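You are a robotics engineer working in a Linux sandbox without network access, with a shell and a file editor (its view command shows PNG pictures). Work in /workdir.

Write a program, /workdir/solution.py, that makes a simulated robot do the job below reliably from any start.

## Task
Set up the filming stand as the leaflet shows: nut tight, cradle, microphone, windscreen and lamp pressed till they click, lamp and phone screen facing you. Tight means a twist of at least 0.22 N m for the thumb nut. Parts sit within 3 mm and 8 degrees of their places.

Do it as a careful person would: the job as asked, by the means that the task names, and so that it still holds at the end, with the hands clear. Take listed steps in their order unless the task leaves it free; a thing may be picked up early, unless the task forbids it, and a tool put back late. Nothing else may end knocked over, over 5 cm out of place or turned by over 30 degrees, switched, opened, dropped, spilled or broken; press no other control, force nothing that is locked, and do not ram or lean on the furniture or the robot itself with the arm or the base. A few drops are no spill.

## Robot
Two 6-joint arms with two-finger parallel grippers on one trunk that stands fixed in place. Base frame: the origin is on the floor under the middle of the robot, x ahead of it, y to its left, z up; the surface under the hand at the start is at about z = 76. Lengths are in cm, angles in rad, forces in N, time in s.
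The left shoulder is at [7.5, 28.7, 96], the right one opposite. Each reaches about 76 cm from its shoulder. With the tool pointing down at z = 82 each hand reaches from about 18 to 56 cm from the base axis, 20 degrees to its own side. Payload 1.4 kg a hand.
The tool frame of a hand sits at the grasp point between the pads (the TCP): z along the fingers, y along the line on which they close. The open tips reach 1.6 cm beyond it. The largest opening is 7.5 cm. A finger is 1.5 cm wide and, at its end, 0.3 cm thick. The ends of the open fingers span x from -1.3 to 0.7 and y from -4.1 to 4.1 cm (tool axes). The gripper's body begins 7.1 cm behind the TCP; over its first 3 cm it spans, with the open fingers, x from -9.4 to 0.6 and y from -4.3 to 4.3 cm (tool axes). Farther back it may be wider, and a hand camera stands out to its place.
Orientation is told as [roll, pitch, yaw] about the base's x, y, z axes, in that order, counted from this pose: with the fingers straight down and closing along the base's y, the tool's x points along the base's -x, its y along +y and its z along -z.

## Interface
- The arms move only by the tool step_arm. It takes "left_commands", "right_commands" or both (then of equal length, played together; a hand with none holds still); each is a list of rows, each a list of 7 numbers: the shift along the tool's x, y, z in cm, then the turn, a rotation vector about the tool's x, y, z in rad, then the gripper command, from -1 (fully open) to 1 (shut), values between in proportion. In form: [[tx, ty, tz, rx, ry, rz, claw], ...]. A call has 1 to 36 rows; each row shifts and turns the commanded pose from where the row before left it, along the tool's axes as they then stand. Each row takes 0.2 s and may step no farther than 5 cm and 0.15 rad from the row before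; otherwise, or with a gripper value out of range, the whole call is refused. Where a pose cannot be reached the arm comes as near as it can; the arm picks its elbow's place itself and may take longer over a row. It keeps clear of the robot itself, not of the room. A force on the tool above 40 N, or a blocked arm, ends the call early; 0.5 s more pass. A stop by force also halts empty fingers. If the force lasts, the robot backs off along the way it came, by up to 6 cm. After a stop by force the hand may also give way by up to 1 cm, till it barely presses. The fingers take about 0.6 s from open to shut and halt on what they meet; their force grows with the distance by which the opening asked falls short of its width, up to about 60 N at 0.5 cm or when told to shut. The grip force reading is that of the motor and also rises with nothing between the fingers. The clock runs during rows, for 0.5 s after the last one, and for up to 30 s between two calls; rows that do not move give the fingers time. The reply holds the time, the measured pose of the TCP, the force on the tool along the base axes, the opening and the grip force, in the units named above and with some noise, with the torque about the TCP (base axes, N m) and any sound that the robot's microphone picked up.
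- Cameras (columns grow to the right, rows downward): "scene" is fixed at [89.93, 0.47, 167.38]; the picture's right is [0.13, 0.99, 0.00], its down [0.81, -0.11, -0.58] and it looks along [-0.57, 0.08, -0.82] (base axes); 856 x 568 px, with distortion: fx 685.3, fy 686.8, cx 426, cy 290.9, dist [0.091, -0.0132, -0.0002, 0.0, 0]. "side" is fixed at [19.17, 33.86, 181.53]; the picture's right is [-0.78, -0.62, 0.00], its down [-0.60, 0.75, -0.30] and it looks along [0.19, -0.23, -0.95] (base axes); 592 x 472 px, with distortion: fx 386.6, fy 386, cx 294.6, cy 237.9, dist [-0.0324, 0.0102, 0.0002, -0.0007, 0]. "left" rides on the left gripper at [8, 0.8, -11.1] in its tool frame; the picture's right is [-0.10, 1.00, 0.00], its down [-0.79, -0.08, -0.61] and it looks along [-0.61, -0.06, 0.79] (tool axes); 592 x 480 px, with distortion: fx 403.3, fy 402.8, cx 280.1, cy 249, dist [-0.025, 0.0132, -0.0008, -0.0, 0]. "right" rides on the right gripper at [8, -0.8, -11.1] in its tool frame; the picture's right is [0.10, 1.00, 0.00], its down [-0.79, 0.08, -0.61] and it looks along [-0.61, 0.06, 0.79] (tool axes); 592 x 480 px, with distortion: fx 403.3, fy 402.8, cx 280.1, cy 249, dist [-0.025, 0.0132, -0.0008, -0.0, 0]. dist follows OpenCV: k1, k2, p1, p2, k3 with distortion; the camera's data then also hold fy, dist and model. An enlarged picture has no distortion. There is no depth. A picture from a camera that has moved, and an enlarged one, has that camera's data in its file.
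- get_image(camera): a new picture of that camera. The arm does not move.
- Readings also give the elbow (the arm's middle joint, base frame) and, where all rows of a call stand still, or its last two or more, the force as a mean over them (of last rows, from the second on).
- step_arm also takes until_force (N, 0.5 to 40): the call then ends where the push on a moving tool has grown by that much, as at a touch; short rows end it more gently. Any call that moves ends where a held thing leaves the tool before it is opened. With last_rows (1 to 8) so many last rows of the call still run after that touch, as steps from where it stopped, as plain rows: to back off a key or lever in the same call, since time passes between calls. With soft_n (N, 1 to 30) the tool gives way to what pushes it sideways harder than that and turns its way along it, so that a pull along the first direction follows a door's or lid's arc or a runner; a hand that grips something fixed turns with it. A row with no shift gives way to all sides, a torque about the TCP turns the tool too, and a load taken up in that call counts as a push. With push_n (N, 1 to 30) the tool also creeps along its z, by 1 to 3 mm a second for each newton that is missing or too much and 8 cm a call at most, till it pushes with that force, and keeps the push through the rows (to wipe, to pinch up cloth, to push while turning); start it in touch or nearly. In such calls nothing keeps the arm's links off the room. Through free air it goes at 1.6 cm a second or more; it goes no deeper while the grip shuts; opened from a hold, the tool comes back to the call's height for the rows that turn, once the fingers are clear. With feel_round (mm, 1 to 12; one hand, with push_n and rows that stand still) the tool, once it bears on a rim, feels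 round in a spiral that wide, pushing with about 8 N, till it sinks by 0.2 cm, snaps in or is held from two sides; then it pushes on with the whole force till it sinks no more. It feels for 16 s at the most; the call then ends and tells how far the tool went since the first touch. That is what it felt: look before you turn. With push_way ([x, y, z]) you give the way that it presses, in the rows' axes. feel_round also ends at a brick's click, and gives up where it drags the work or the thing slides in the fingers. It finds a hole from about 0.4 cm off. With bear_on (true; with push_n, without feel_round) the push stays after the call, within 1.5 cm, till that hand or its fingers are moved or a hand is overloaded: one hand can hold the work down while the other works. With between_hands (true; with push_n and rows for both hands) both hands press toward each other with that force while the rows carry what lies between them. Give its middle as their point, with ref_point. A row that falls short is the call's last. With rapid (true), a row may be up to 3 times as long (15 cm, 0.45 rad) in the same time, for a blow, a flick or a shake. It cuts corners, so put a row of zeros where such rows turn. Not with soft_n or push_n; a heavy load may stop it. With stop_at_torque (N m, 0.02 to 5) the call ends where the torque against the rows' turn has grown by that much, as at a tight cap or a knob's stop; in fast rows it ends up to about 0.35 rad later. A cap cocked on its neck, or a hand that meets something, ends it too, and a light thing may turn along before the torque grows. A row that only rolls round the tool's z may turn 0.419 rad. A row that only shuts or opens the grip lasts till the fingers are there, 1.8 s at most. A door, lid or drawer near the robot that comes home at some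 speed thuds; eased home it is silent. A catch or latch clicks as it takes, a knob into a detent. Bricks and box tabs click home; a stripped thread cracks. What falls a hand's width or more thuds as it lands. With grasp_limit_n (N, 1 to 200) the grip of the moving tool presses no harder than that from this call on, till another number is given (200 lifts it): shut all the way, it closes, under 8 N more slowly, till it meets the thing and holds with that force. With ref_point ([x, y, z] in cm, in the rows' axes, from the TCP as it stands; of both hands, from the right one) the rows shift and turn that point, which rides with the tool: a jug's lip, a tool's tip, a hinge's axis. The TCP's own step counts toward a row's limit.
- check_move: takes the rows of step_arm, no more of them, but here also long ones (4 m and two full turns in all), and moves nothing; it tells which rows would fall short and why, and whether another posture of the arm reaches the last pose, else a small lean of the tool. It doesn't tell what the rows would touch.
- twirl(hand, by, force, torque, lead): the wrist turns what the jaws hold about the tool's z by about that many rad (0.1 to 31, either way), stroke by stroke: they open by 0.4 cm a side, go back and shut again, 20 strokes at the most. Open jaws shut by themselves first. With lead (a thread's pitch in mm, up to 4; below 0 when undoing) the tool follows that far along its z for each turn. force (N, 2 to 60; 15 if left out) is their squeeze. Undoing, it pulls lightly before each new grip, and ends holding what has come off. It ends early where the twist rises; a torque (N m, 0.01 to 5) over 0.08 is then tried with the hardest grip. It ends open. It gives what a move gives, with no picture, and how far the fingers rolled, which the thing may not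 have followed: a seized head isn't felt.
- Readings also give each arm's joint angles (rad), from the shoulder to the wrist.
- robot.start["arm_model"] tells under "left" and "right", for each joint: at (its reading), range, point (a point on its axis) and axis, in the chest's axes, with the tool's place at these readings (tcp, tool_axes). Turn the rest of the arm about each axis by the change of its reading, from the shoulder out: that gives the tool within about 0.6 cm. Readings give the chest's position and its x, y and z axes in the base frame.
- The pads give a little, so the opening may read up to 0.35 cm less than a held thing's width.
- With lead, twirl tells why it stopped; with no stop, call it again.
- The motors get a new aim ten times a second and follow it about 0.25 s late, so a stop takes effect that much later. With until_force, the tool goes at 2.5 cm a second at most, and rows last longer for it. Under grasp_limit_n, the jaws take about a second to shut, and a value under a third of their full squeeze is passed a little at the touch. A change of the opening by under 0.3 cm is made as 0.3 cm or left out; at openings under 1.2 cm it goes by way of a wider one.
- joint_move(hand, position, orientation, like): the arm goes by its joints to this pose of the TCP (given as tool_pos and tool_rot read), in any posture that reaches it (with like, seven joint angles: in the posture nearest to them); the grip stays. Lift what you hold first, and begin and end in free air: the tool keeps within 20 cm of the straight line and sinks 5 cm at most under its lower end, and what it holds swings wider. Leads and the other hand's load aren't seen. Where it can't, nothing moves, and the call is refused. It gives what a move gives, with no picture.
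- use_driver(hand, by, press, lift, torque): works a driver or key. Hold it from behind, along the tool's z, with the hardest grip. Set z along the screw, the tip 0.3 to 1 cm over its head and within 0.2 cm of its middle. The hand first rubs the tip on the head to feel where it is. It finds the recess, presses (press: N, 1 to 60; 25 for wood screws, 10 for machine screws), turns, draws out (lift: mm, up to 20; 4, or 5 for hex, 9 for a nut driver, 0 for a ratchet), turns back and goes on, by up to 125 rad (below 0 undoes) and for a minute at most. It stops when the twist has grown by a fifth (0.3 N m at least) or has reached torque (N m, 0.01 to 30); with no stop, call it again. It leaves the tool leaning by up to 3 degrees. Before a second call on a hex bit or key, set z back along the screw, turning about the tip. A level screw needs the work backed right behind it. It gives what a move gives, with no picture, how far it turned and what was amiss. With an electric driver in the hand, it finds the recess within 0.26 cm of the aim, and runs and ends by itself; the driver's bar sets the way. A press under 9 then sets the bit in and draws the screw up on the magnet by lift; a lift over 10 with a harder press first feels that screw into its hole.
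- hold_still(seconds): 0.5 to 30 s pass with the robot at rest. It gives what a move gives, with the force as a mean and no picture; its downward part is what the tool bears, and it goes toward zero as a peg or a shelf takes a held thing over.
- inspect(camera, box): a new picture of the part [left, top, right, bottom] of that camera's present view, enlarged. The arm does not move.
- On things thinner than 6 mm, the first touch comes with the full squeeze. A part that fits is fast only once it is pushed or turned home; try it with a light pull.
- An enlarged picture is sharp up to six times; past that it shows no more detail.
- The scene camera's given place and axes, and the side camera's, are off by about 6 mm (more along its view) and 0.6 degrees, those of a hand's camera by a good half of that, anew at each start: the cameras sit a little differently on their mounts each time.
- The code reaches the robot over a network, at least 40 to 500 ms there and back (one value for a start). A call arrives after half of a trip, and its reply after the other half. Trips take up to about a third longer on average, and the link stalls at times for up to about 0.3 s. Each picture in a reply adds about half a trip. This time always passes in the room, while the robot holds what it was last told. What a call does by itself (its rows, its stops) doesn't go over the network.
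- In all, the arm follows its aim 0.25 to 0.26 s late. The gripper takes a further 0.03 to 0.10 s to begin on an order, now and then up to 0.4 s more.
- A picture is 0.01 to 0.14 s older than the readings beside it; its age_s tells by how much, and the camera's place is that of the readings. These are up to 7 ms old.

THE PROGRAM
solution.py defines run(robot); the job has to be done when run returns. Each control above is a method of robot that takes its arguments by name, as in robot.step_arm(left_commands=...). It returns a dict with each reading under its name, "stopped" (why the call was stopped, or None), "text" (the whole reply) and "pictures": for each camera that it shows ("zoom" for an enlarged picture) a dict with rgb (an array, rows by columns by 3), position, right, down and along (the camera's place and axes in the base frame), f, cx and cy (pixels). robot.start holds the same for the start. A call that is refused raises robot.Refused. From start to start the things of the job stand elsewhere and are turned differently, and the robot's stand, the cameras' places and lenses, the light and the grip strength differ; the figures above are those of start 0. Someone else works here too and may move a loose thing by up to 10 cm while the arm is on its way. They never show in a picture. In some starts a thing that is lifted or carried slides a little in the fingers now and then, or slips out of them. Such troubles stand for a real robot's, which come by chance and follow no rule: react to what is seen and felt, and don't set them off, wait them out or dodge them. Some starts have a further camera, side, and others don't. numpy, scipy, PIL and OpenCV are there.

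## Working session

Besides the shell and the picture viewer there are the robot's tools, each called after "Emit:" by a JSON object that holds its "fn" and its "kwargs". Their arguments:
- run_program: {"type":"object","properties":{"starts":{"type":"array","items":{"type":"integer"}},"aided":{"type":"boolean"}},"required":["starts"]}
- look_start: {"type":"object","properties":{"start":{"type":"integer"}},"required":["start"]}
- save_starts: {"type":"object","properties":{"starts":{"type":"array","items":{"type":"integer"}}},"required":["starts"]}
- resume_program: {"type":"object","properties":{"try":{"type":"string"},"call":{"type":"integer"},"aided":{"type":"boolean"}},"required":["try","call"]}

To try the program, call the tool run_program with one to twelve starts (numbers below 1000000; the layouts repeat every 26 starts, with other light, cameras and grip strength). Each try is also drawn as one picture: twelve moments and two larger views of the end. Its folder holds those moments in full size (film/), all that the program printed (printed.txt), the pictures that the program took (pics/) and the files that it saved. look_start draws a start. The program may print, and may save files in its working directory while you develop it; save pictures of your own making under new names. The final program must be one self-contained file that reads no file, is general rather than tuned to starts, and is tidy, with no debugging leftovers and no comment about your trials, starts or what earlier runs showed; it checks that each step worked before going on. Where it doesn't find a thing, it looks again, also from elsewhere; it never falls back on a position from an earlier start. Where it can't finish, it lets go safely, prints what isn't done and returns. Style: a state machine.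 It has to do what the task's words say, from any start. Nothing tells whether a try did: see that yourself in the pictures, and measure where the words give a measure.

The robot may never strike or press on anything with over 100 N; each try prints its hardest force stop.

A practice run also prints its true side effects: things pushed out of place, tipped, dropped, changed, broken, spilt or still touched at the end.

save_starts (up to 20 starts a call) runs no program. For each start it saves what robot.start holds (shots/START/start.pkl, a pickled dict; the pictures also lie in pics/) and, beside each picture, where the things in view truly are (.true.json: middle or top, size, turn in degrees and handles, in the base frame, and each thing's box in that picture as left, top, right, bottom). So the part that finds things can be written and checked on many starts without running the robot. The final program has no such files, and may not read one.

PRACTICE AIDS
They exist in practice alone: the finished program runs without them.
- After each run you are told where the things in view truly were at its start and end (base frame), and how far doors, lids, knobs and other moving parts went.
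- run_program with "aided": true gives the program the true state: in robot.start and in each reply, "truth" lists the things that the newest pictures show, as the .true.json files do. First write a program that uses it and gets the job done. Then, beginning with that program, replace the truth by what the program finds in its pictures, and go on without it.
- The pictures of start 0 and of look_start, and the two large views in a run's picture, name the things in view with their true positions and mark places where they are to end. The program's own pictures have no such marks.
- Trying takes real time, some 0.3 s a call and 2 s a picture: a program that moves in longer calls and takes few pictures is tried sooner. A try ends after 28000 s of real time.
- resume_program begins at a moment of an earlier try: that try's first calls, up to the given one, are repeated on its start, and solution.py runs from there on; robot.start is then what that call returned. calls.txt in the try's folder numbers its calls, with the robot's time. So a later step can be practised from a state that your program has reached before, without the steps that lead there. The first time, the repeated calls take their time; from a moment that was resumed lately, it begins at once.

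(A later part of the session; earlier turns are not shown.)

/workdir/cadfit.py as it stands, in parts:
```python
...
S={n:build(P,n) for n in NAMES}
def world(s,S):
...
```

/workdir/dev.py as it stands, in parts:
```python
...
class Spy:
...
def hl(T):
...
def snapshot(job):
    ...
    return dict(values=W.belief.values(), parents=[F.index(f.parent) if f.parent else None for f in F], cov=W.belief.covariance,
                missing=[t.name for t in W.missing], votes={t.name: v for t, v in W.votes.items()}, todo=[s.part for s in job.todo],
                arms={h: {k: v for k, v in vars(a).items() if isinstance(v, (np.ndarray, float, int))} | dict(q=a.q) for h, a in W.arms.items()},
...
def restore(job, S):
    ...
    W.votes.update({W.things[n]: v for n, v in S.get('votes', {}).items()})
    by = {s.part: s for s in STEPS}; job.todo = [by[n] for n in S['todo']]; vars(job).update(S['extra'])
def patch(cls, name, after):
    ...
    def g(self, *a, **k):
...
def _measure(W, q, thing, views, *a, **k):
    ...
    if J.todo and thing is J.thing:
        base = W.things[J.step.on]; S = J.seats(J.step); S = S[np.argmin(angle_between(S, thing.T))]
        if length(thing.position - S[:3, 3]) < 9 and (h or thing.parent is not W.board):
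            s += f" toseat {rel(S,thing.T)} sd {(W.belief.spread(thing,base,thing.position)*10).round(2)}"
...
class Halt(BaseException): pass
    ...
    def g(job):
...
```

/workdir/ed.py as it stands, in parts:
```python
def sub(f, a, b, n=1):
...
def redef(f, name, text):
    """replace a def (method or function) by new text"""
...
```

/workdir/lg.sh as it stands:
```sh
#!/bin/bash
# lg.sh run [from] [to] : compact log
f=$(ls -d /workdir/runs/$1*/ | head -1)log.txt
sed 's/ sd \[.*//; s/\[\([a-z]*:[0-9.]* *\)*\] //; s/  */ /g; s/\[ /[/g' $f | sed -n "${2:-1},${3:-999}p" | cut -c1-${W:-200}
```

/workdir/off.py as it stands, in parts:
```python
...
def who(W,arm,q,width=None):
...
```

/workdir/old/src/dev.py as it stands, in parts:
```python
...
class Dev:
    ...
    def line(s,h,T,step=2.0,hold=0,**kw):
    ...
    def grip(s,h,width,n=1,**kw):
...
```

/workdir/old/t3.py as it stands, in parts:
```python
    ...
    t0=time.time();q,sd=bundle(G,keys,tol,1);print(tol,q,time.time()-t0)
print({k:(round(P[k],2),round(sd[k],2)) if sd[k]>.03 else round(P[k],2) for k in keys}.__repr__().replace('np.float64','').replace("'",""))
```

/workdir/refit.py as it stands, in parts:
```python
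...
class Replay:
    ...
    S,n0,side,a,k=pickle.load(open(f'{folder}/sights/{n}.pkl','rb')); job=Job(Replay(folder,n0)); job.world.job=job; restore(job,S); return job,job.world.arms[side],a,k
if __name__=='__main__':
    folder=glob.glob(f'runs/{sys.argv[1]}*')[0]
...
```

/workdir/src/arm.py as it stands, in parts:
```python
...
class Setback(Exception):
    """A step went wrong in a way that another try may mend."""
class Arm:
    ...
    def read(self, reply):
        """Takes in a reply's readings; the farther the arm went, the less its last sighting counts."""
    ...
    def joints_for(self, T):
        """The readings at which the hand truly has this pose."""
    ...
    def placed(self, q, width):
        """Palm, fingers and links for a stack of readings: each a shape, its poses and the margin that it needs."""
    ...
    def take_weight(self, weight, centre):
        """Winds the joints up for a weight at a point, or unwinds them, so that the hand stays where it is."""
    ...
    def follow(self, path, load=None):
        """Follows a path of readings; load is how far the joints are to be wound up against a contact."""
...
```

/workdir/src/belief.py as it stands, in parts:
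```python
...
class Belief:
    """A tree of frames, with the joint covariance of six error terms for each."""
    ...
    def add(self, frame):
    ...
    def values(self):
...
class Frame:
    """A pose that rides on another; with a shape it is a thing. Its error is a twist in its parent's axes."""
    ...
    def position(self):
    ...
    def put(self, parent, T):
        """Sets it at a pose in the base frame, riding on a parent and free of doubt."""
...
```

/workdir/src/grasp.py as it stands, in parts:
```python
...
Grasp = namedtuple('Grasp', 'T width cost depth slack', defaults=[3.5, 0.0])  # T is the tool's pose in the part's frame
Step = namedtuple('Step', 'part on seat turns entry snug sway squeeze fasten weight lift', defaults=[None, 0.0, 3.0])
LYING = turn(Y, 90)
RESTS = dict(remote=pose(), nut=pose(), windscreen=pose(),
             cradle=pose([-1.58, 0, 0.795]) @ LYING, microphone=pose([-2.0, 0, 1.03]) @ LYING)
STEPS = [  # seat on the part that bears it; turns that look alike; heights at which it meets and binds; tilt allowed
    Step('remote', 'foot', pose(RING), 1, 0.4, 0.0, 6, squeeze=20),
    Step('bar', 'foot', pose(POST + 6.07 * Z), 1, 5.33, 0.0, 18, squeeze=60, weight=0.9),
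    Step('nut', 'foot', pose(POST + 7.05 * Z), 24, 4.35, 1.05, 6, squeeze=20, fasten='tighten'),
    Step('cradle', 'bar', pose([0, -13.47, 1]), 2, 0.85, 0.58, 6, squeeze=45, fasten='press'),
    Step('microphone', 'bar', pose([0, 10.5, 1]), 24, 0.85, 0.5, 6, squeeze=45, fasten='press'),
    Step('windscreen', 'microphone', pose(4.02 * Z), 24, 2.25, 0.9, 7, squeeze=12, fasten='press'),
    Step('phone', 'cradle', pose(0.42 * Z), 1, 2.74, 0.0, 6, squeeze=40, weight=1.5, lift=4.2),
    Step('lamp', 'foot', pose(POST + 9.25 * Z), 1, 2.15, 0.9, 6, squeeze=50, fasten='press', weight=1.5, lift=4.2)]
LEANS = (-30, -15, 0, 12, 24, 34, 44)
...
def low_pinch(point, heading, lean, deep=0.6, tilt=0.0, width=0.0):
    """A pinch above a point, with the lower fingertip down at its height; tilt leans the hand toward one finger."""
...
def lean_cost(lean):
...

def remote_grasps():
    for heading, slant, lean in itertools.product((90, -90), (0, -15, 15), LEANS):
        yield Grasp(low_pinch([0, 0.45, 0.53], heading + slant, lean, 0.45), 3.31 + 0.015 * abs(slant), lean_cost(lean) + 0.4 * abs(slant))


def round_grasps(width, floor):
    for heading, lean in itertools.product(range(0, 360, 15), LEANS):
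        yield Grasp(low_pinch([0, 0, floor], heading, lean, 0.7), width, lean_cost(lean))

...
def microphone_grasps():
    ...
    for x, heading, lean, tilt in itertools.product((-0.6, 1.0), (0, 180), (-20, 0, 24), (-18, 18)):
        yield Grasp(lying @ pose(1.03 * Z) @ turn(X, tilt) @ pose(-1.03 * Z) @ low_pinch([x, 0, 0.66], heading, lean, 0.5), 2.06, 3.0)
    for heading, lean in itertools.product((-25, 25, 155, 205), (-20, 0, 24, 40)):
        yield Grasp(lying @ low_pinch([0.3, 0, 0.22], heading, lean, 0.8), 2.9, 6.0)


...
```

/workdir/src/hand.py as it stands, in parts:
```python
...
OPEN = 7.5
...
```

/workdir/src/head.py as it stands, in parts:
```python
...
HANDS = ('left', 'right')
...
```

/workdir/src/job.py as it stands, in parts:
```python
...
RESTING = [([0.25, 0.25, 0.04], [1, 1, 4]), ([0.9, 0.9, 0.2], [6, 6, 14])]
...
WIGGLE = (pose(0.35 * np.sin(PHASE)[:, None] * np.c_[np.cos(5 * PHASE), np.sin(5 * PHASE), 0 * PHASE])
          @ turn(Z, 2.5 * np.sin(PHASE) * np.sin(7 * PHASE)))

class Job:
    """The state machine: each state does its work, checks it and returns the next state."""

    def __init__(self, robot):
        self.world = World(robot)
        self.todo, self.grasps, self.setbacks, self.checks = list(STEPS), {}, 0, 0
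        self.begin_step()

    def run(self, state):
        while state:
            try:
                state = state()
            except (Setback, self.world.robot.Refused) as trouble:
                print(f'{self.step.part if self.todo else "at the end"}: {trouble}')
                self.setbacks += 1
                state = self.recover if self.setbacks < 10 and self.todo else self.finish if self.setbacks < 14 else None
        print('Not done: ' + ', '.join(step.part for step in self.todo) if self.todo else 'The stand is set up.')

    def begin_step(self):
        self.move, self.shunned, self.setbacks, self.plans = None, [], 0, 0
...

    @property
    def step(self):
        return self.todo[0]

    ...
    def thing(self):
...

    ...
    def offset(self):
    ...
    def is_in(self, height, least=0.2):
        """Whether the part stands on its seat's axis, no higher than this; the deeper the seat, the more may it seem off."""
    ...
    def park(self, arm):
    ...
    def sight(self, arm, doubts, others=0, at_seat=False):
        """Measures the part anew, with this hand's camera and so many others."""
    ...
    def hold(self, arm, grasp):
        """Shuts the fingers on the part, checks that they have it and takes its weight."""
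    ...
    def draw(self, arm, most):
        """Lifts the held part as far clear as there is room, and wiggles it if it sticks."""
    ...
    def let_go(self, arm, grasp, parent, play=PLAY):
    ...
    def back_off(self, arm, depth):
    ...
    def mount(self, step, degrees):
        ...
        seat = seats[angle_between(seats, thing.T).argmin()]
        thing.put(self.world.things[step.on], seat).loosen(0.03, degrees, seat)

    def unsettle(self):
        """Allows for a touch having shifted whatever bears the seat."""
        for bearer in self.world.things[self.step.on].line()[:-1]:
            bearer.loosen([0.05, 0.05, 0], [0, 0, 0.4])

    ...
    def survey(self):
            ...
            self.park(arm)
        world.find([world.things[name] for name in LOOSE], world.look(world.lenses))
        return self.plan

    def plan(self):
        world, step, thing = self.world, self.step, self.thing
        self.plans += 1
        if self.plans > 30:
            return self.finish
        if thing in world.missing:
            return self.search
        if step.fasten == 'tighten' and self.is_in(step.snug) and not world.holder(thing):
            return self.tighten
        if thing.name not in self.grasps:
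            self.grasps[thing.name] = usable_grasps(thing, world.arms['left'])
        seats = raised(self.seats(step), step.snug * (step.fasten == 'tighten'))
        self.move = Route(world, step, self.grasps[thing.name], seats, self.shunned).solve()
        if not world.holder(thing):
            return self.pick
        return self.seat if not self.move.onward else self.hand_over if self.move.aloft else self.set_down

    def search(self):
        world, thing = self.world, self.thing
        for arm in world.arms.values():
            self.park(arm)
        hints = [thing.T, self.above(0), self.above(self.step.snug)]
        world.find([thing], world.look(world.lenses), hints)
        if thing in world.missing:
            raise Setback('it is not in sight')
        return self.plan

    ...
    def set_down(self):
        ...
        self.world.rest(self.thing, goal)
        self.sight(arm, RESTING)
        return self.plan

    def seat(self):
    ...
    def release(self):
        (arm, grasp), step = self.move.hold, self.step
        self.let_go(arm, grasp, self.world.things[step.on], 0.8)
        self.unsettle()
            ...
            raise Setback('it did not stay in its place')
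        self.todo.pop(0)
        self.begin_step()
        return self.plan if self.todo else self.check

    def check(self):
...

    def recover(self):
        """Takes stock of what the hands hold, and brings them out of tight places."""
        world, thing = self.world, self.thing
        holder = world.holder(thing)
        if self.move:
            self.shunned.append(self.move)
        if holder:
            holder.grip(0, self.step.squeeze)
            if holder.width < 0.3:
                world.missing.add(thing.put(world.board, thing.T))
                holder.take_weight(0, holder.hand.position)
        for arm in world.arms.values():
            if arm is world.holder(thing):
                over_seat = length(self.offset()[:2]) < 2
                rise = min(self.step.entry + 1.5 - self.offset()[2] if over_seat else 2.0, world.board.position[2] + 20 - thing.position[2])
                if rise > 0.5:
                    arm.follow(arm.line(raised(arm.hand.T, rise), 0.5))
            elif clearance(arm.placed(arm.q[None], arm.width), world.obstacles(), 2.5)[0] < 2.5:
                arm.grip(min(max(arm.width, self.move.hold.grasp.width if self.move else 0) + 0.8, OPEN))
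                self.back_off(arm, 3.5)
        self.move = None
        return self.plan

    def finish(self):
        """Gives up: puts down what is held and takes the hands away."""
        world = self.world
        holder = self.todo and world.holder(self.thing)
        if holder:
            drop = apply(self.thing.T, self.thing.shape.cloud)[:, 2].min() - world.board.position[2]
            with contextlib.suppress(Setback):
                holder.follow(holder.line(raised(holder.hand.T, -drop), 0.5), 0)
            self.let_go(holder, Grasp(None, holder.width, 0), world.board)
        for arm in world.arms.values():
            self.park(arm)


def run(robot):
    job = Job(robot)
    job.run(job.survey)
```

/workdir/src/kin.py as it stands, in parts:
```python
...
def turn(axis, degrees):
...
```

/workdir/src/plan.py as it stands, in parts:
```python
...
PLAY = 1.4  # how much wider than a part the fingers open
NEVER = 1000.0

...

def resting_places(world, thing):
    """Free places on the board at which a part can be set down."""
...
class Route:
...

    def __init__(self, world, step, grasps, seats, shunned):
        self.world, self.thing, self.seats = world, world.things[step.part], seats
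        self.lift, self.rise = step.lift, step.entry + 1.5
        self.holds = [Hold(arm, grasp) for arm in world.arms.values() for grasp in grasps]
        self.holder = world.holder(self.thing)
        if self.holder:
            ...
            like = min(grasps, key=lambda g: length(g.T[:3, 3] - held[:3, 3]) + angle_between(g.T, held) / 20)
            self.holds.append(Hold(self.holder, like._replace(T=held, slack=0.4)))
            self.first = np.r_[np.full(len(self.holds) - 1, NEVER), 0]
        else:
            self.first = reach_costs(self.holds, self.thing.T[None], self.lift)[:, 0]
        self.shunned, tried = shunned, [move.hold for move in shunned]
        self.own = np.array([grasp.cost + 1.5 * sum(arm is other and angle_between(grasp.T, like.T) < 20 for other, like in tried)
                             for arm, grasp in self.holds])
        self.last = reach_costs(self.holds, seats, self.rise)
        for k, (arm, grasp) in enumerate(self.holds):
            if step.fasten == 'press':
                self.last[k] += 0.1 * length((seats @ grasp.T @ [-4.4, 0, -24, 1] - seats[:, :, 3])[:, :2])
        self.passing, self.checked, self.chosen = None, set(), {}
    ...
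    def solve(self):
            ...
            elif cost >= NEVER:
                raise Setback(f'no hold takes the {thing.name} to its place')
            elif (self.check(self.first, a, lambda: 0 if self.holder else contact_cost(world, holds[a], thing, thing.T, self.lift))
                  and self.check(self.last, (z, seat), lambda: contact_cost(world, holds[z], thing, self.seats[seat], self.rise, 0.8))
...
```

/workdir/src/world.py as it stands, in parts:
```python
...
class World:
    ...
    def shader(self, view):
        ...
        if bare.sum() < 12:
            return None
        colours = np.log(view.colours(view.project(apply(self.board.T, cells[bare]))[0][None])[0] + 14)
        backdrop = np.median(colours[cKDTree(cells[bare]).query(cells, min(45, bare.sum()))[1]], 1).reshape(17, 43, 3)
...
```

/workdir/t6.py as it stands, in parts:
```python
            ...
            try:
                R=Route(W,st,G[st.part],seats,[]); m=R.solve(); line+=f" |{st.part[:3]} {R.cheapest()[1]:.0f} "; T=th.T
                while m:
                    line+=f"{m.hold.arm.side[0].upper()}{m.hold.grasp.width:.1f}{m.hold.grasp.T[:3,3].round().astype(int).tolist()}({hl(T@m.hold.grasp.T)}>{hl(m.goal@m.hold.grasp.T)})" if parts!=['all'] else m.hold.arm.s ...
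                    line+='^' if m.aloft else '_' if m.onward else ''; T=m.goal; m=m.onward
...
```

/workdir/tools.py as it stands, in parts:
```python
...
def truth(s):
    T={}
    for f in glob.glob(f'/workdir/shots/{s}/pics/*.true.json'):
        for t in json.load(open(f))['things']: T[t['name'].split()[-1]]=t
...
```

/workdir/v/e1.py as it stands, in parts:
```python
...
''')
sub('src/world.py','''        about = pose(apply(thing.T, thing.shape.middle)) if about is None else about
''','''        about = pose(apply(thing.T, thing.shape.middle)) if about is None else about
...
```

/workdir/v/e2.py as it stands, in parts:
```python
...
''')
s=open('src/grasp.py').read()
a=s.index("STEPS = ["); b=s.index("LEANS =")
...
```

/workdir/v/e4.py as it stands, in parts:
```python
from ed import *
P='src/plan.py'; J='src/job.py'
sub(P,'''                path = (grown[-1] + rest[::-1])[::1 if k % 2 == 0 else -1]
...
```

View /workdir/v/m.png

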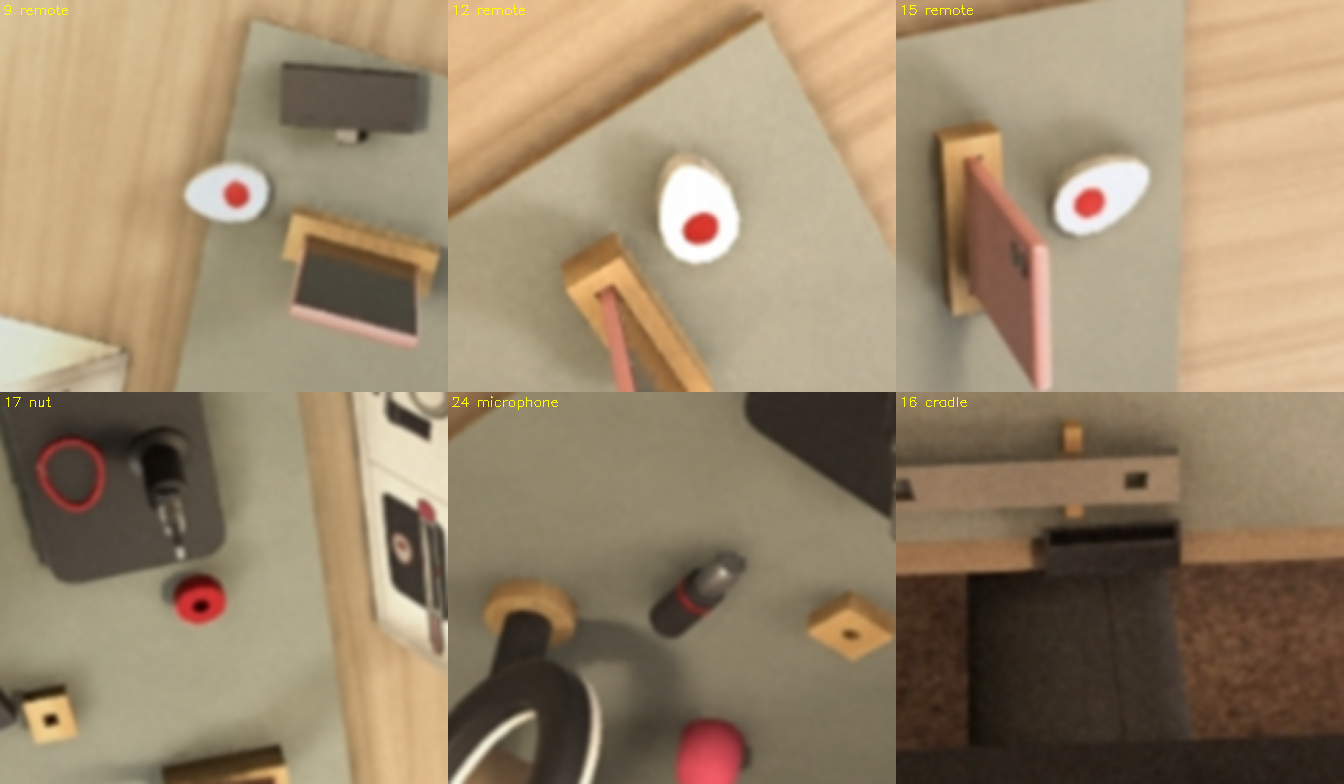

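```bash
cd /workdir && cat > t16.py <<'EOF'
exec(open('off.py').read())
class Fake: pass
def scene(s,part):
    r=Fake(); r.start=start(s); W=World(r); P=true_poses(s); W.missing=set(); W.board.put(None,P['board'])
    for n,t in W.things.items(): t.put(W.board,P[n])
    for st in STEPS:
        seats=W.things[st.on].T@st.seat@turn(Z,np.arange(st.turns)*360/st.turns)
        if st.part==part: return W,st,seats
        W.things[st.part].put(W.things[st.on],seats[0])
if __name__=='__main__':
  for a in sys.argv[1:]:
    s,part=a.split(':'); W,st,seats=scene(int(s),part); th=W.things[part]; G=usable_grasps(th,W.arms['left'])
    H=[Hold(a,g) for a in W.arms.values() for g in G]; rc=reach_costs(H,th.T[None],st.lift)[:,0]
    res=[]
    for h,c in zip(H,rc):
        if c<NEVER:
            cc=contact_cost(W,h,th,th.T,1.5); W.missing={th}; w=[x for x in who(W,h.arm,h.arm.joints_for(th.T@h.grasp.T),h.grasp.width+PLAY) if x[2] not in('other','board','room')]; W.missing=set()
            res.append((cc+c+h.grasp.cost if cc<NEVER else 100-(w[0][0] if w else 2),h.arm.side,round(h.grasp.width,2),hl(th.T@h.grasp.T),w[:2]))
    print(a,len(G),'reachable',len(res),'free',sum(r[0]<50 for r in res))
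    for r in sorted(res)[:4]: print('   %.1f'%r[0],*r[1:])
EOF
python3 t16.py 9:remote 12:remote 15:remote 17:nut 24:microphone | sed 's/np.float64//g'; python3 - <<'EOF'
exec(open('/workdir/tools.py').read())
print(truth(16)['cradle'], truth(16)['board']['centre'])
print(np.degrees(Chain(start(0)['arm_model']['left'],np.zeros(3)).limits))
EOF
```

```text
9:remote 42 reachable 9 free 0
   100.5 right 3.54 [ 62.3 -28.3  79.2] h3 l24 [((-0.52), 'palm', 'phone'), ((1.05), 'f1', 'phone')]
   100.9 right 3.31 [ 62.3 -28.4  79.2] h18 l24 [((-0.93), 'palm', 'phone'), ((-0.04), 'f1', 'phone')]
   101.3 right 3.31 [ 62.1 -28.5  79.1] h18 l34 [((-1.34), 'palm', 'phone'), ((-0.3), 'f1', 'phone')]
   101.3 right 3.54 [ 62.2 -28.7  79.1] h33 l34 [((-1.34), 'palm', 'phone'), ((-0.72), 'f1', 'phone')]
12:remote 42 reachable 15 free 0
   100.0 right 3.54 [ 52.9 -31.8  79.1] h0 l0 [((0.04), 'palm', 'phone'), ((0.89), 'f1', 'phone')]
   100.3 right 3.31 [ 52.9 -31.8  79.1] h0 l0 [((-0.32), 'palm', 'phone'), ((-0.02), 'f1', 'phone')]
   100.5 right 3.54 [ 52.  -31.9  79. ] h3 l44 [((-0.55), 'f1', 'phone'), ((-0.38), 'palm', 'phone')]
   100.6 right 3.54 [ 52.2 -31.8  79.1] h3 l34 [((-0.64), 'f1', 'phone'), ((-0.38), 'palm', 'phone')]
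15:remote 42 reachable 22 free 0
   100.1 right 3.54 [ 54.2 -37.9  79.2] h-56 l12 [((-0.12), 'palm', 'phone'), ((0.59), 'f1', 'phone')]
   100.1 right 3.54 [ 54.4 -38.8  79.2] h94 l24 [((-0.12), 'f2', 'phone'), ((0.03), 'palm', 'phone')]
   100.1 right 3.54 [ 54.3 -38.1  79.1] h0 l0 [((-0.14), 'palm', 'phone'), ((1.86), 'f1', 'phone')]
   100.7 right 3.31 [ 54.2 -37.6  79.2] h-71 l24 [((-0.7), 'palm', 'phone'), ((0.12), 'f1', 'phone')]
17:nut 168 reachable 42 free 0
   99.5 right 3.46 [55.4 -4.  78.9] h90 l30 [((0.49), 'f2', 'bar'), ((0.66), 'palm', 'phone')]
   99.5 right 3.46 [55.4 -3.7 79. ] h90 l15 [((0.48), 'f2', 'bar'), ((1.2), 'palm', 'bar')]
   99.5 right 3.46 [55.4 -4.2 78.9] h90 l34 [((0.47), 'f1', 'bar'), ((1.31), 'palm', 'phone')]
   99.5 right 3.46 [55.4 -4.4 78.8] h90 l44 [((0.47), 'f1', 'bar'), ((0.9), 'palm', 'phone')]
24:microphone 86 reachable 76 free 0
   98.9 right 2.06 [39.7 20.9 79.3] h63 l30 [((1.12), 'palm', 'bar'), ((1.18), 'palm', 'lamp')]
   99.2 left 2.06 [39.4 23.2 79.2] h8 l18 [((0.76), 'f1', 'lamp'), ((0.77), 'palm', 'lamp')]
   99.3 left 2.06 [39.6 21.6 79.2] h8 l18 [((0.67), 'f1', 'lamp'), ((0.77), 'palm', 'lamp')]
   99.5 left 2.06 [39.5 22.1 79.3] h-47 l30 [((0.45), 'housing', 'lamp'), ((0.77), 'f1', 'lamp')]
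{'name': 'phone cradle', 'centre': [29.1, -1.3, 77.3], 'size': [7.9, 1.6, 4.1], 'yaw': 92.0, 'tilt': 62, 'foot_top_z': [75.6, 79.1], 'box': [120, 97, 218, 153]} [47.0, 10.0, 78.0]
[[-148.  173.]
 [ -88.  118.]
 [   2.  175.]
 [ -88.   88.]
 [   2.  178.]
 [-118.  118.]]
```

```bash
cd /workdir && cat > t17.py <<'EOF'
exec(open('t16.py').read().split("if __name__")[0])
for a in sys.argv[1:]:
    s,part=a.split(':'); W,st,seats=scene(int(s),part); th=W.things[part]; G=usable_grasps(th,W.arms['left']); W.missing={th}
    H=[Hold(a,g) for a in W.arms.values() for g in G]; rc=reach_costs(H,th.T[None],st.lift)[:,0]; res=[]
    for h,c in zip(H,rc):
        if c<NEVER:
            T=th.T@h.grasp.T; ws=[]
            for P,w in ((T,PLAY),(backed(T,h.grasp.depth),PLAY),(raised(T,1.5),0)):
                ws.append(([x for x in who(W,h.arm,h.arm.joints_for(P),h.grasp.width+w) if x[2]!='other']+[(2.3,)])[0])
            res.append((-min(w[0] for w in ws),h.arm.side,round(h.grasp.width,2),h.grasp.depth,hl(T),ws))
    print(a)
    for r in sorted(res)[:6]: print('  ',*r[1:])
EOF
python3 t17.py 17:nut 24:microphone | sed 's/np.float64//g'
```

```text
17:nut
   right 3.46 3.0 [55.4 -4.  78.9] h90 l30 [((0.3), 'f1', 'board'), ((0.37), 'f2', 'bar'), ((-0.24), 'f2', 'bar')]
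   right 3.46 3.0 [55.4 -3.7 79. ] h90 l15 [((0.3), 'f1', 'board'), ((0.36), 'f2', 'bar'), ((-0.26), 'f2', 'bar')]
   right 3.46 3.5 [55.2 -4.2 78.9] h75 l34 [((0.0), 'f1', 'bar'), ((-0.19), 'palm', 'phone'), ((-0.35), 'f1', 'bar')]
   right 3.46 3.5 [55.4 -4.2 78.9] h90 l34 [((0.3), 'f1', 'board'), ((-0.43), 'palm', 'phone'), ((-0.27), 'f1', 'bar')]
   right 3.46 3.0 [55.3 -4.1 78.9] h75 l24 [((-0.24), 'f1', 'bar'), ((0.17), 'f1', 'bar'), ((-0.44), 'f1', 'bar')]
   right 3.46 3.5 [54.7 -4.  78.8] h30 l44 [((-0.31), 'f1', 'bar'), ((0.45), 'f1', 'bar'), ((-0.46), 'f1', 'bar')]
24:microphone
   left 2.06 3.0 [39.4 23.2 79.2] h8 l18 [((0.08), 'f2', 'board'), ((1.56), 'f1', 'lamp'), ((0.72), 'palm', 'lamp')]
   left 2.06 3.0 [39.6 21.6 79.2] h8 l18 [((0.08), 'f2', 'board'), ((1.47), 'f1', 'lamp'), ((0.72), 'palm', 'lamp')]
   left 2.06 3.5 [39.5 22.1 79.3] h-47 l30 [((0.08), 'f2', 'board'), ((1.8), 'palm', 'lamp'), ((0.9), 'palm', 'lamp')]
   right 2.06 3.0 [39.7 20.9 79.3] h63 l30 [((0.08), 'f1', 'board'), ((1.83), 'palm', 'lamp'), ((1.12), 'palm', 'lamp')]
   left 2.06 3.0 [39.4 22.8 79.3] h58 l27 [((-0.19), 'palm', 'bar'), ((1.09), 'f1', 'bar'), ((0.52), 'palm', 'bar')]
   left 2.06 3.0 [39.3 23.6 79.3] h-47 l30 [((-0.39), 'housing', 'lamp'), ((1.15), 'housing', 'lamp'), ((0.64), 'housing', 'lamp')]
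```

```bash
cd /workdir && for s in 0 2 3 4 5 6 7 8 10 11; do W=170 ./lg.sh 029_start$s 1 2000 | grep -A1 "bar release" | grep see; done; cat > t18.py <<'EOF'
exec(open('t16.py').read().split("if __name__")[0])
sh={n:m() for n,m in SHAPES.items()}
for s in range(26):
    P=true_poses(s); bar=cKDTree(apply(P['foot']@STEPS[1].seat,sh['bar'].cloud)[:,:2])
    d={n:bar.query(apply(P[n],sh[n].cloud)[:,:2])[0].min() for n in LOOSE if n!='remote'}
    print(s,P['board'][:2,3].round(),{n:(round(float(v),1),(inv(P['board'])@P[n])[:2,3].round().tolist()) for n,v in d.items() if v<4})
EOF
python3 t18.py | grep ":"
```

```text
 103 see bar 0.83 toseat [-0.4 0.3 1.3]mm [14.1 1.6 0.8]
 72 see bar 0.66 toseat [0.2 -0.4 0.6]mm [14.2 -1.2 0.1]
 104 see bar 0.82 toseat [0.2 0.4 2.8]mm [15. 1.1 0.5]
 72 see bar 0.57 toseat [-0.3 -0.7 1.5]mm [15.6 1.5 -0.2]
 98 see bar 0.71 toseat [0.3 0.3 2.3]mm [12.7 1.4 0.2]
 73 see bar 0.86 toseat [0.1 0.3 2.8]mm [15.2 1.9 0.3]
 78 see bar 0.69 toseat [-0.3 0.1 0.9]mm [9.2 0.6 2.1]
 82 see bar 0.75 toseat [0.6 -0.7 2.4]mm [15.2 -0. 0.2]
 105 see bar 0.73 toseat [0.7 -0.2 2.6]mm [15. 0.2 0.3]
 104 see bar 0.87 toseat [0. 0.3 2.5]mm [15.1 1.1 0.6]
0 [42. 10.] {'nut': (3.6, [13.0, -20.0]), 'cradle': (0.0, [5.0, -19.0])}
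2 [42. 10.] {'nut': (1.6, [12.0, -18.0])}
3 [42.  0.] {'nut': (4.0, [15.0, -9.0])}
6 [42. -5.] {'cradle': (0.8, [10.0, -18.0])}
13 [42. 10.] {'nut': (1.1, [4.0, -15.0]), 'cradle': (0.2, [13.0, -13.0])}
16 [47. 10.] {'nut': (4.0, [15.0, -17.0])}
17 [47. 10.] {'nut': (0.0, [8.0, -14.0]), 'microphone': (2.0, [0.0, 16.0])}
19 [47. -5.] {'cradle': (1.8, [4.0, -18.0])}
20 [42.  0.] {'cradle': (0.9, [4.0, -21.0])}
22 [42. -5.] {'nut': (3.9, [11.0, -21.0]), 'microphone': (2.6, [6.0, 15.0])}
23 [42. -5.] {'cradle': (3.0, [13.0, -23.0])}
24 [37.  0.] {'nut': (3.4, [1.0, -16.0])}
```

```bash
cd /workdir && cat > v/e5.py <<'EOF'
from ed import *
P='src/plan.py'; J='src/job.py'; G='src/grasp.py'
redef(G,'remote_grasps','''def remote_grasps():
    for heading, lean, tilt in itertools.product(range(0, 360, 15), LEANS, (0, -10, 10)):
        way, slant = turn(Z, heading)[:2, 1], abs(heading % 180 - 90)
        across = (EGG - [0, 0.45]) @ way
        point, width = [*([0, 0.45] + way * (across.max() + across.min()) / 2), 0.2 if slant or tilt else 0.53], np.ptp(across)
        cost = lean_cost(lean) + 5 * bool(slant or tilt) + 2 * math.sin(math.radians(2 * slant)) + 0.2 * abs(tilt)
        yield Grasp(low_pinch(point, heading, lean, 0.45, tilt, width), width, cost)
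''')
sub(G,"low_pinch([x, 0, 0.66], heading, lean, 0.5), 2.06, 3.0)","low_pinch([x, 0, 0.66], heading, lean, 0.5),\n                    2.06, 3.0, slack=0.15)")
sub(P,'''            self.holds.append(Hold(self.holder, like._replace(T=held, slack=0.4)))
            self.first = np.r_[np.full(len(self.holds) - 1, NEVER), 0]
        else:
            self.first = reach_costs(self.holds, self.thing.T[None], self.lift)[:, 0]
''','''            holds.append(Hold(self.holder, like._replace(T=held, slack=0.4)))
            first = np.r_[np.full(len(holds) - 1, NEVER), 0]
        else:
            first = reach_costs(holds, self.thing.T[None], self.lift)[:, 0]
        kept = [k for k, hold in enumerate(holds) if first[k] < NEVER or hold.grasp.cost < MAKESHIFT]
        self.holds, self.first = [holds[k] for k in kept], first[kept]
''')
sub(P,"        self.holds = [Hold(arm, grasp) for arm in world.arms.values() for grasp in grasps]\n","        holds = [Hold(arm, grasp) for arm in world.arms.values() for grasp in grasps]\n")
sub(P,"NEVER = 1000.0","MAKESHIFT, NEVER = 5.0, 1000.0  # costs: of grasps that only serve to get a part out of a tight place; of what cannot be done")
sub(G,"defaults=[None, 0.0, 3.0]","defaults=[None, 0.0, 2.4]")
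redef(P,'resting_places','''def bar_shadow(world):
    """Points of the board that the mounted bar stands over."""
    return apply(world.things['foot'].T @ STEPS[1].seat, world.things['bar'].shape.cloud)[:, :2]


def resting_places(world, thing):
    """Free places on the board at which a part can be set down."""
    if thing.name not in RESTS:
        return np.zeros((0, 4, 4))
    spots = world.board.T @ pose(np.mgrid[-11:9.1:4, -34:34.1:4, 0:1].reshape(3, -1).T)
    taken = np.vstack([apply(other.T, other.shape.cloud) for other in world.known() if other is not thing])
    free = cKDTree(taken[taken[:, 2] > world.board.position[2] + 0.5, :2]).query(spots[:, :2, 3])[0]
    free = np.minimum(free, cKDTree(bar_shadow(world)).query(spots[:, :2, 3])[0] - 2)
    on_foot = (np.abs(apply(inv(world.things['foot'].T), spots[:, :3, 3])[:, :2]) < [6, 10]).all(1)
    spots = spots[(free > thing.shape.half.max() + 2) & ~on_foot]
    spots = spots[np.argsort(np.abs(spots[:, 1, 3]))[:20]]
    return (spots[:, None] @ turn(Z, np.arange(0, 360, 30 if LOOSE[thing.name][0] > 1 else 360)) @ RESTS[thing.name]).reshape(-1, 4, 4)
''')
EOF
PYTHONPATH=. python3 v/e5.py; python3 t16.py 9:remote 12:remote 15:remote 14:remote 18:remote 24:microphone | sed 's/np.float64//g'; python3 t6.py remote 9 12 15 14 18 8; cat t11.py
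```

```text
9:remote 504 reachable 91 free 1
   10.3 right 3.79 [ 61.8 -30.1  79.1] h58 l45 [((0.56), 'f1', 'phone'), ((1.14), 'palm', 'phone')]
   99.6 right 4.19 [ 62.8 -28.8  78.8] h63 l30 [((0.44), 'f2', 'phone'), ((0.52), 'f2', 'cradle')]
   99.6 right 4.63 [ 62.7 -28.7  79.4] h45 l18 [((0.44), 'f2', 'phone'), ((0.81), 'palm', 'phone')]
   99.7 right 4.19 [ 62.2 -29.2  79.3] h46 l31 [((0.33), 'palm', 'phone'), ((0.38), 'f2', 'cradle')]
12:remote 504 reachable 225 free 38
   6.6 right 5.0 [ 53.2 -32.8  78.7] h78 l44 [((1.51), 'f1', 'phone'), ((2.05), 'palm', 'phone')]
   6.7 right 5.0 [ 53.3 -32.4  78.8] h78 l30 [((1.53), 'palm', 'phone')]
   7.5 right 4.84 [ 52.9 -32.8  78.7] h63 l44 [((0.43), 'f1', 'phone'), ((1.36), 'palm', 'phone')]
   8.1 right 4.84 [ 53.1 -32.5  78.8] h63 l30 [((1.07), 'palm', 'phone'), ((1.68), 'f2', 'phone')]
15:remote 504 reachable 210 free 56
   6.2 right 5.0 [ 53.6 -38.9  78.7] h19 l44 [((0.31), 'f1', 'phone'), ((1.18), 'palm', 'phone')]
   6.9 right 4.84 [ 53.8 -38.6  78.8] h4 l24 [((0.33), 'f1', 'phone'), ((1.09), 'palm', 'phone')]
   6.9 right 4.84 [ 53.6 -38.7  78.8] h4 l34 [((0.43), 'f1', 'phone'), ((1.15), 'palm', 'phone')]
   7.0 right 4.84 [ 54.  -38.6  78.9] h4 l12 [((0.22), 'f1', 'phone'), ((1.07), 'palm', 'phone')]
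14:remote 504 reachable 261 free 170
   0.3 right 3.31 [ 49.9 -33.9  79.2] h-74 l24 [((1.09), 'f1', 'phone'), ((1.2), 'housing', 'phone')]
   0.4 right 3.31 [ 50.  -34.1  79.2] h-74 l12 [((0.97), 'f1', 'phone'), ((1.28), 'palm', 'phone')]
   0.5 right 3.31 [ 50.  -34.4  79.1] h0 l0 [((0.88), 'f1', 'phone'), ((1.32), 'palm', 'phone')]
   0.5 right 3.31 [ 49.9 -33.7  79.1] h-74 l34 [((1.16), 'f1', 'phone'), ((1.28), 'palm', 'phone')]
18:remote 504 reachable 267 free 110
   0.8 right 3.31 [ 47.7 -40.3  79.2] h81 l24 [((1.01), 'f1', 'phone'), ((1.26), 'palm', 'phone')]
   1.0 right 3.31 [ 47.8 -40.   79.2] h81 l15 [((0.7), 'palm', 'phone')]
   1.3 right 3.31 [ 47.7 -40.5  79.1] h81 l34 []
   1.3 right 3.31 [ 47.7 -40.3  79.2] h81 l30 []
24:microphone 86 reachable 76 free 4
   4.9 left 2.06 [39.6 21.6 79.2] h8 l18 [((0.67), 'f1', 'lamp'), ((0.77), 'palm', 'lamp')]
   4.9 left 2.06 [39.4 23.2 79.2] h8 l18 [((0.76), 'f1', 'lamp'), ((0.77), 'palm', 'lamp')]
   5.3 right 2.06 [39.7 20.9 79.3] h63 l30 [((1.12), 'palm', 'bar'), ((1.18), 'palm', 'lamp')]
   5.5 left 2.06 [39.5 22.1 79.3] h-47 l30 [((0.45), 'housing', 'lamp'), ((0.77), 'f1', 'lamp')]
9 [47.  5.] |rem 17 R3.8[-1, 2, 2](h58 l45>h10 l45)_L3.3[0, 1, 2](h-30 l44>h-90 l44)
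12 [42.  5.] |rem 9 R5.0[-2, 0, 2](h68 l45>h-10 l45)
15 [47.  0.] |rem 9 R5.0[-2, 0, 2](h33 l35>h14 l35)
14 [52.  0.] |rem 9 R5.0[-2, 0, 2](h30 l35>h14 l35)
18 [37.  0.] |rem 11 R3.3[0, -1, 2](h-120 l26>h69 l26)
8 [42. 15.] |rem 6 L3.3[0, 0, 2](h-2 l30>h90 l30)
import resource,tracemalloc
__name__='x'
mem('py')
exec(open('refit.py').read())
mem('import')
r=Replay('runs/027_start4',2); job=Job(r); W=job.world; W.job=job; mem('world')
pictures = r.start['pictures']
views = [View(pictures[name], W.lenses[name].camera) for name in W.fixed + list(HANDS)]
W.find_board(views); mem('board')
W.find([W.things[n] for n in LOOSE],views); mem('find')
for st in STEPS[:5]:
    job.todo=[st]; 
    try: job.plan()
    except Setback as e: print(e)
    mem(st.part)
```

```bash
cd /workdir && cat > v/e6.py <<'EOF'
from ed import *
P='src/plan.py'; J='src/job.py'; G='src/grasp.py'; Wd='src/world.py'
sub(G,"defaults=[None, 0.0, 2.4]","defaults=[None, 0.0, 1.2]")
sub(G,"lift=4.2","lift=3.4",2)
sub(P,'''            if step.fasten == 'press':
''','''            self.last[k] += NEVER * (grasp.cost >= MAKESHIFT and step.seat is not None)
            if step.fasten == 'press':
''')
sub(P,'''                raise Setback(f'no hold takes the {thing.name} to its place')
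''','''                return None
''')
sub(J,'''class Job:''','''def aside(step):
    """The step that puts a part out of the way instead: into its holder, or else on a free place of the board."""
    return step._replace(on='board', seat=HOLDERS.get(step.part), turns=1, entry=step.lift - 1.0, snug=0.0, fasten=None)


class Job:''')
redef(J,'__init__','''    def __init__(self, robot):
        self.world = World(robot)
        self.todo, self.abandoned, self.grasps, self.checks = list(STEPS), [], {}, 0
        self.begin_step()
''')
redef(J,'run','''    def run(self, state):
        while state:
            try:
                state = state()
            except (Setback, self.world.robot.Refused) as trouble:
                print(f'{self.step.part if self.todo else "at the end"}: {trouble}')
                self.setbacks += 1
                state = self.recover if self.setbacks < 12 and self.todo else self.finish if self.setbacks < 15 else None
        left = [step.part for step in self.todo + self.abandoned if step.on != 'board']
        print('Not done: ' + ', '.join(left) if left else 'The stand is set up.')
''')
sub(J,'''    @property
    def step(self):''','''    def next_step(self):
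        self.todo.pop(0)
        self.begin_step()
        return self.plan if self.todo else self.finish if self.abandoned else self.check

    @property
    def step(self):''')
redef(J,'seats','''    def bearer(self, step):
        return self.world.things.get(step.on, self.world.board)

    def seats(self, step):
        """The poses in which a part is home."""
        if step.seat is None:
            return resting_places(self.world, self.world.things[step.part])
        return self.bearer(step).T @ step.seat @ turn(Z, np.arange(step.turns) * 360 / step.turns)
''')
sub(J,"thing.put(self.world.things[step.on], seat)","thing.put(self.bearer(step), seat)")
sub(J,"for bearer in self.world.things[self.step.on].line()[:-1]:","for bearer in self.bearer(self.step).line()[:-1]:")
sub(J,"self.let_go(arm, grasp, self.world.things[step.on], 0.8)","self.let_go(arm, grasp, self.bearer(step), 0.8)")
sub(J,'''        self.todo.pop(0)
        self.begin_step()
        return self.plan if self.todo else self.check
''','''        return self.next_step()
''')
redef(J,'draw','''    def draw(self, arm, least):
        """Lifts the held part clear of where it was, and wiggles it if it sticks."""
        world, thing, start, lifts = self.world, self.thing, self.thing.T, least + np.linspace(0, 1.5, 6)
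        q = arm.joints_for(raised(arm.hand.T, lifts))
        room = clearance(arm.placed(q, arm.width) + [(thing.shape, raised(start, lifts), 0.0)], world.obstacles([thing]), 1.5)
        lift = lifts[np.argmax(room + 0.02 * lifts - 20 * np.maximum(0.06 - arm.chain.margin(q), 0))]
        for force in (3, 6, 0):
            arm.follow(arm.line(raised(start, lift) @ inv(thing.value), 0.4))
            risen = thing.position[2] - start[2, 3]
            if risen > lift - 0.9:
                return
            self.bear(arm, -force, raised(start, risen) @ WIGGLE)
        raise Setback('it is stuck')
''')
redef(J,'plan','''    def plan(self):
        world, step, thing = self.world, self.step, self.thing
        self.plans += 1
        if self.plans > 40:
            return self.finish
        if thing in world.missing:
            return self.search
        if step.fasten == 'tighten' and self.is_in(step.snug) and not world.holder(thing):
            return self.tighten
        if step is STEPS[1] and self.shaded:
            self.todo.insert(0, aside(self.shaded.pop()))
            return self.plan
        if thing.name not in self.grasps:
            self.grasps[thing.name] = usable_grasps(thing, world.arms['left'])
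        seats = raised(self.seats(step), step.snug * (step.fasten == 'tighten'))
        for slack in (0, 0.3):
            grasps = [grasp._replace(slack=grasp.slack + slack) for grasp in self.grasps[thing.name]]
            self.move = Route(world, step, grasps, seats, self.shunned).solve()
            if self.move and not world.holder(thing):
                return self.pick
            if self.move:
                return self.hand_over if self.move.aloft else self.set_down if self.move.onward or step.seat is None else self.seat
        if step.seat is None and not world.holder(thing):
            return self.next_step()
        raise Setback('no hold takes it to its place')
''')
sub(J,'''        world.find([world.things[name] for name in LOOSE], world.look(world.lenses))
''','''        world.find([world.things[name] for name in LOOSE], world.look(world.lenses))
        shadow = cKDTree(bar_shadow(world))
        gaps = {thing.name: shadow.query(apply(thing.T, thing.shape.cloud)[:, :2])[0].min() for thing in world.known()}
        self.shaded = [step for step in STEPS[2:6] if gaps.get(step.part, NEVER) < 2.5]
''')
sub(J,"self.todo, self.abandoned, self.grasps, self.checks = list(STEPS), [], {}, 0","self.todo, self.abandoned, self.grasps, self.checks = list(STEPS), [], {}, 0\n        self.shaded = []  # the steps whose parts have to make way before the bar goes on")
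sub(J,'''        self.sight(arm, RESTING)
        return self.plan
''','''        self.sight(arm, RESTING)
        return self.plan if self.move.onward else self.next_step()
''')
redef(J,'recover','''    def recover(self):
        """Takes stock of what the hands hold, and brings them out of tight places."""
        world, step, thing = self.world, self.step, self.thing
        holder, move, self.move = world.holder(thing), self.move, None
        if holder:
            holder.grip(0, step.squeeze)
        if holder and holder.width < 0.3:
            world.missing.add(thing.put(world.board, thing.T))
            holder.take_weight(0, holder.hand.position)
        elif move:
            self.shunned.append(move)
        for arm in world.arms.values():
            if arm is world.holder(thing):
                over_seat = step.seat is not None and length(self.offset()[:2]) < 2
                if over_seat and self.offset()[2] < step.entry + 1:
                    self.draw(arm, step.entry + 1 - self.offset()[2])
            elif clearance(arm.placed(arm.q[None], arm.width), world.obstacles(), 2.5)[0] < 2.5:
                arm.grip(min(max(arm.width, move.hold.grasp.width if move else 0) + 0.8, OPEN))
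                self.back_off(arm, 3.5)
        if world.holder(thing) and self.setbacks % 4 == 3 and step.on != 'board' and self.fresh_starts:
            self.fresh_starts -= 1
            self.todo.insert(0, aside(step))
        return self.plan
''')
sub(J,"self.todo, self.abandoned, self.grasps, self.checks = list(STEPS), [], {}, 0","self.todo, self.abandoned, self.grasps, self.checks, self.fresh_starts = list(STEPS), [], {}, 0, 4")
redef(J,'finish','''    def finish(self):
        """Gives up what is left: puts away what is held, or at least lowers it, and takes the hands away."""
        world = self.world
        holder = self.todo and world.holder(self.thing)
        if holder and not self.abandoned:
            self.abandoned, self.todo = self.todo, [aside(self.step)]
            self.begin_step()
            return self.plan
        if holder:
            thing, drops = self.thing, np.arange(0, 40, 0.3)
            room = clearance([(thing.shape, raised(thing.T, -drops), 0.0)], world.obstacles([thing]), 0.3)
            with contextlib.suppress(Setback):
                holder.follow(holder.line(raised(holder.hand.T, -drops[np.argmax(room < 0.3)]), 0.5), 0)
            self.let_go(holder, Grasp(None, holder.width, 0), world.board)
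        for arm in world.arms.values():
            self.park(arm)
''')
sub('dev.py',"base = W.things[J.step.on];","base = J.bearer(J.step);")
sub('dev.py',"todo=[s.part for s in job.todo],","todo=[s.part + '_' * (s.on == 'board') for s in job.todo], shaded=[s.part for s in job.shaded],")
sub('dev.py',"by = {s.part: s for s in STEPS};","by = {s.part: s for s in STEPS} | {s.part + '_': aside(s) for s in STEPS}; job.shaded = [by[n] for n in S.get('shaded', [])];")
sub('dev.py',"if length(thing.position - S[:3, 3]) < 9 and","if J.step.seat is not None and length(thing.position - S[:3, 3]) < 9 and")
sub('t6.py',"m=R.solve(); line","m=R.solve()\n                if not m: R=Route(W,st,[g._replace(slack=g.slack+.3) for g in G[st.part]],seats,[]); m=R.solve(); line+=' SLACK'\n                line")
EOF
PYTHONPATH=. python3 v/e6.py; ./mk.sh pass; python3 t6.py remote 9 12 15 14 18 8 ; cat > t19.py <<'EOF'
exec(open('off.py').read())
for s in map(int,sys.argv[1:]):
    r=Replay(f'shots/{s}',s); job=Job(r); W=job.world; W.job=job; pictures=r.start['pictures']; P=true_poses(s)
    views = [View(pictures[name], W.lenses[name].camera) for name in W.fixed + list(HANDS)]
    W.find_board(views); print(s,end=' '); W.find([W.things[n] for n in LOOSE],views)
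    print('     err',{n[:3]:round(float(length(apply(inv(W.board.T)@W.things[n].T,W.things[n].shape.middle)-apply(inv(P['board'])@P[n],W.things[n].shape.middle))),1) for n in LOOSE})
EOF
python3 t19.py 16 9; ls v/ov | grep "^0016"
```

```text
9 [47.  5.] |rem 17 R3.8[-1, 2, 2](h58 l45>h10 l45)_L3.3[0, 1, 2](h-30 l44>h-90 l44)
12 [42.  5.] |rem 13 R5.0[-1, 0, 2](h78 l44>h0 l44)_L3.3[0, 1, 2](h-90 l44>h-90 l44) 3s
15 [47.  0.] |rem 13 R5.0[-1, 0, 2](h19 l44>h-30 l44)_R3.3[0, 0, 2](h60 l44>h90 l44)
14 [52.  0.] |rem 7 R3.3[0, 1, 2](h-74 l34>h30 l34)_L3.3[0, 1, 2](h30 l44>h-90 l44)
18 [37.  0.] |rem 7 R3.3[0, 1, 2](h81 l15>h-120 l15)_R3.3[0, 0, 2](h60 l44>h90 l44)
8 [42. 15.] |rem 6 L3.3[0, 0, 2](h-2 l30>h90 l30)
16   find [0.65 0.68 0.65 0.58] win 0.64 [38.3 36.6] nut 0.75 [62.3 -7.1] rem 0.71 [ 56.8 -28.3] cra 0.44 [28.  -1.1] mic 0.62 [50.4 25.9]
     err {'win': 0.0, 'nut': 0.1, 'rem': 0.1, 'cra': 0.4, 'mic': 0.1}
9   find [0.69 0.7  0.67 0.53] win 0.69 [36.8 30.7] nut 0.78 [ 36.7 -15.8] rem 0.66 [ 63.5 -27.9] cra 0.63 [ 57.4 -33.7] mic 0.32 [43.4 31. ]
     err {'win': 0.2, 'nut': 0.0, 'rem': 0.1, 'cra': 0.1, 'mic': 0.5}
0016_left.jpg
0016_right.jpg
0016_scene.jpg
0016_side.jpg
```

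```bash
cd /workdir && python3 - <<'EOF'
exec(open('tools.py').read())
S=start(16); ims=[]
for c in ('scene','side','left','right'):
    p=S['pictures'][c]; v=View(p,Frame(Belief(),'c',None,camera_pose(p))); u,w=v.project(np.array([29.1,-1.3,77.3]))[0].astype(int); r=50 if c in('scene','side') else 110
    im=cv2.copyMakeBorder((255*(v.rgb.clip(0,255)/255)**.55).astype(np.uint8)[:,:,::-1],400,400,400,400,0)[w+400-r:w+400+r,u+400-r:u+400+r]
    ims.append(cv2.resize(im,(380,380),interpolation=cv2.INTER_CUBIC))
sheet(ims,'v/m.png',4,['scene','side','left','right'])
EOF
```

```text
(no output)
```

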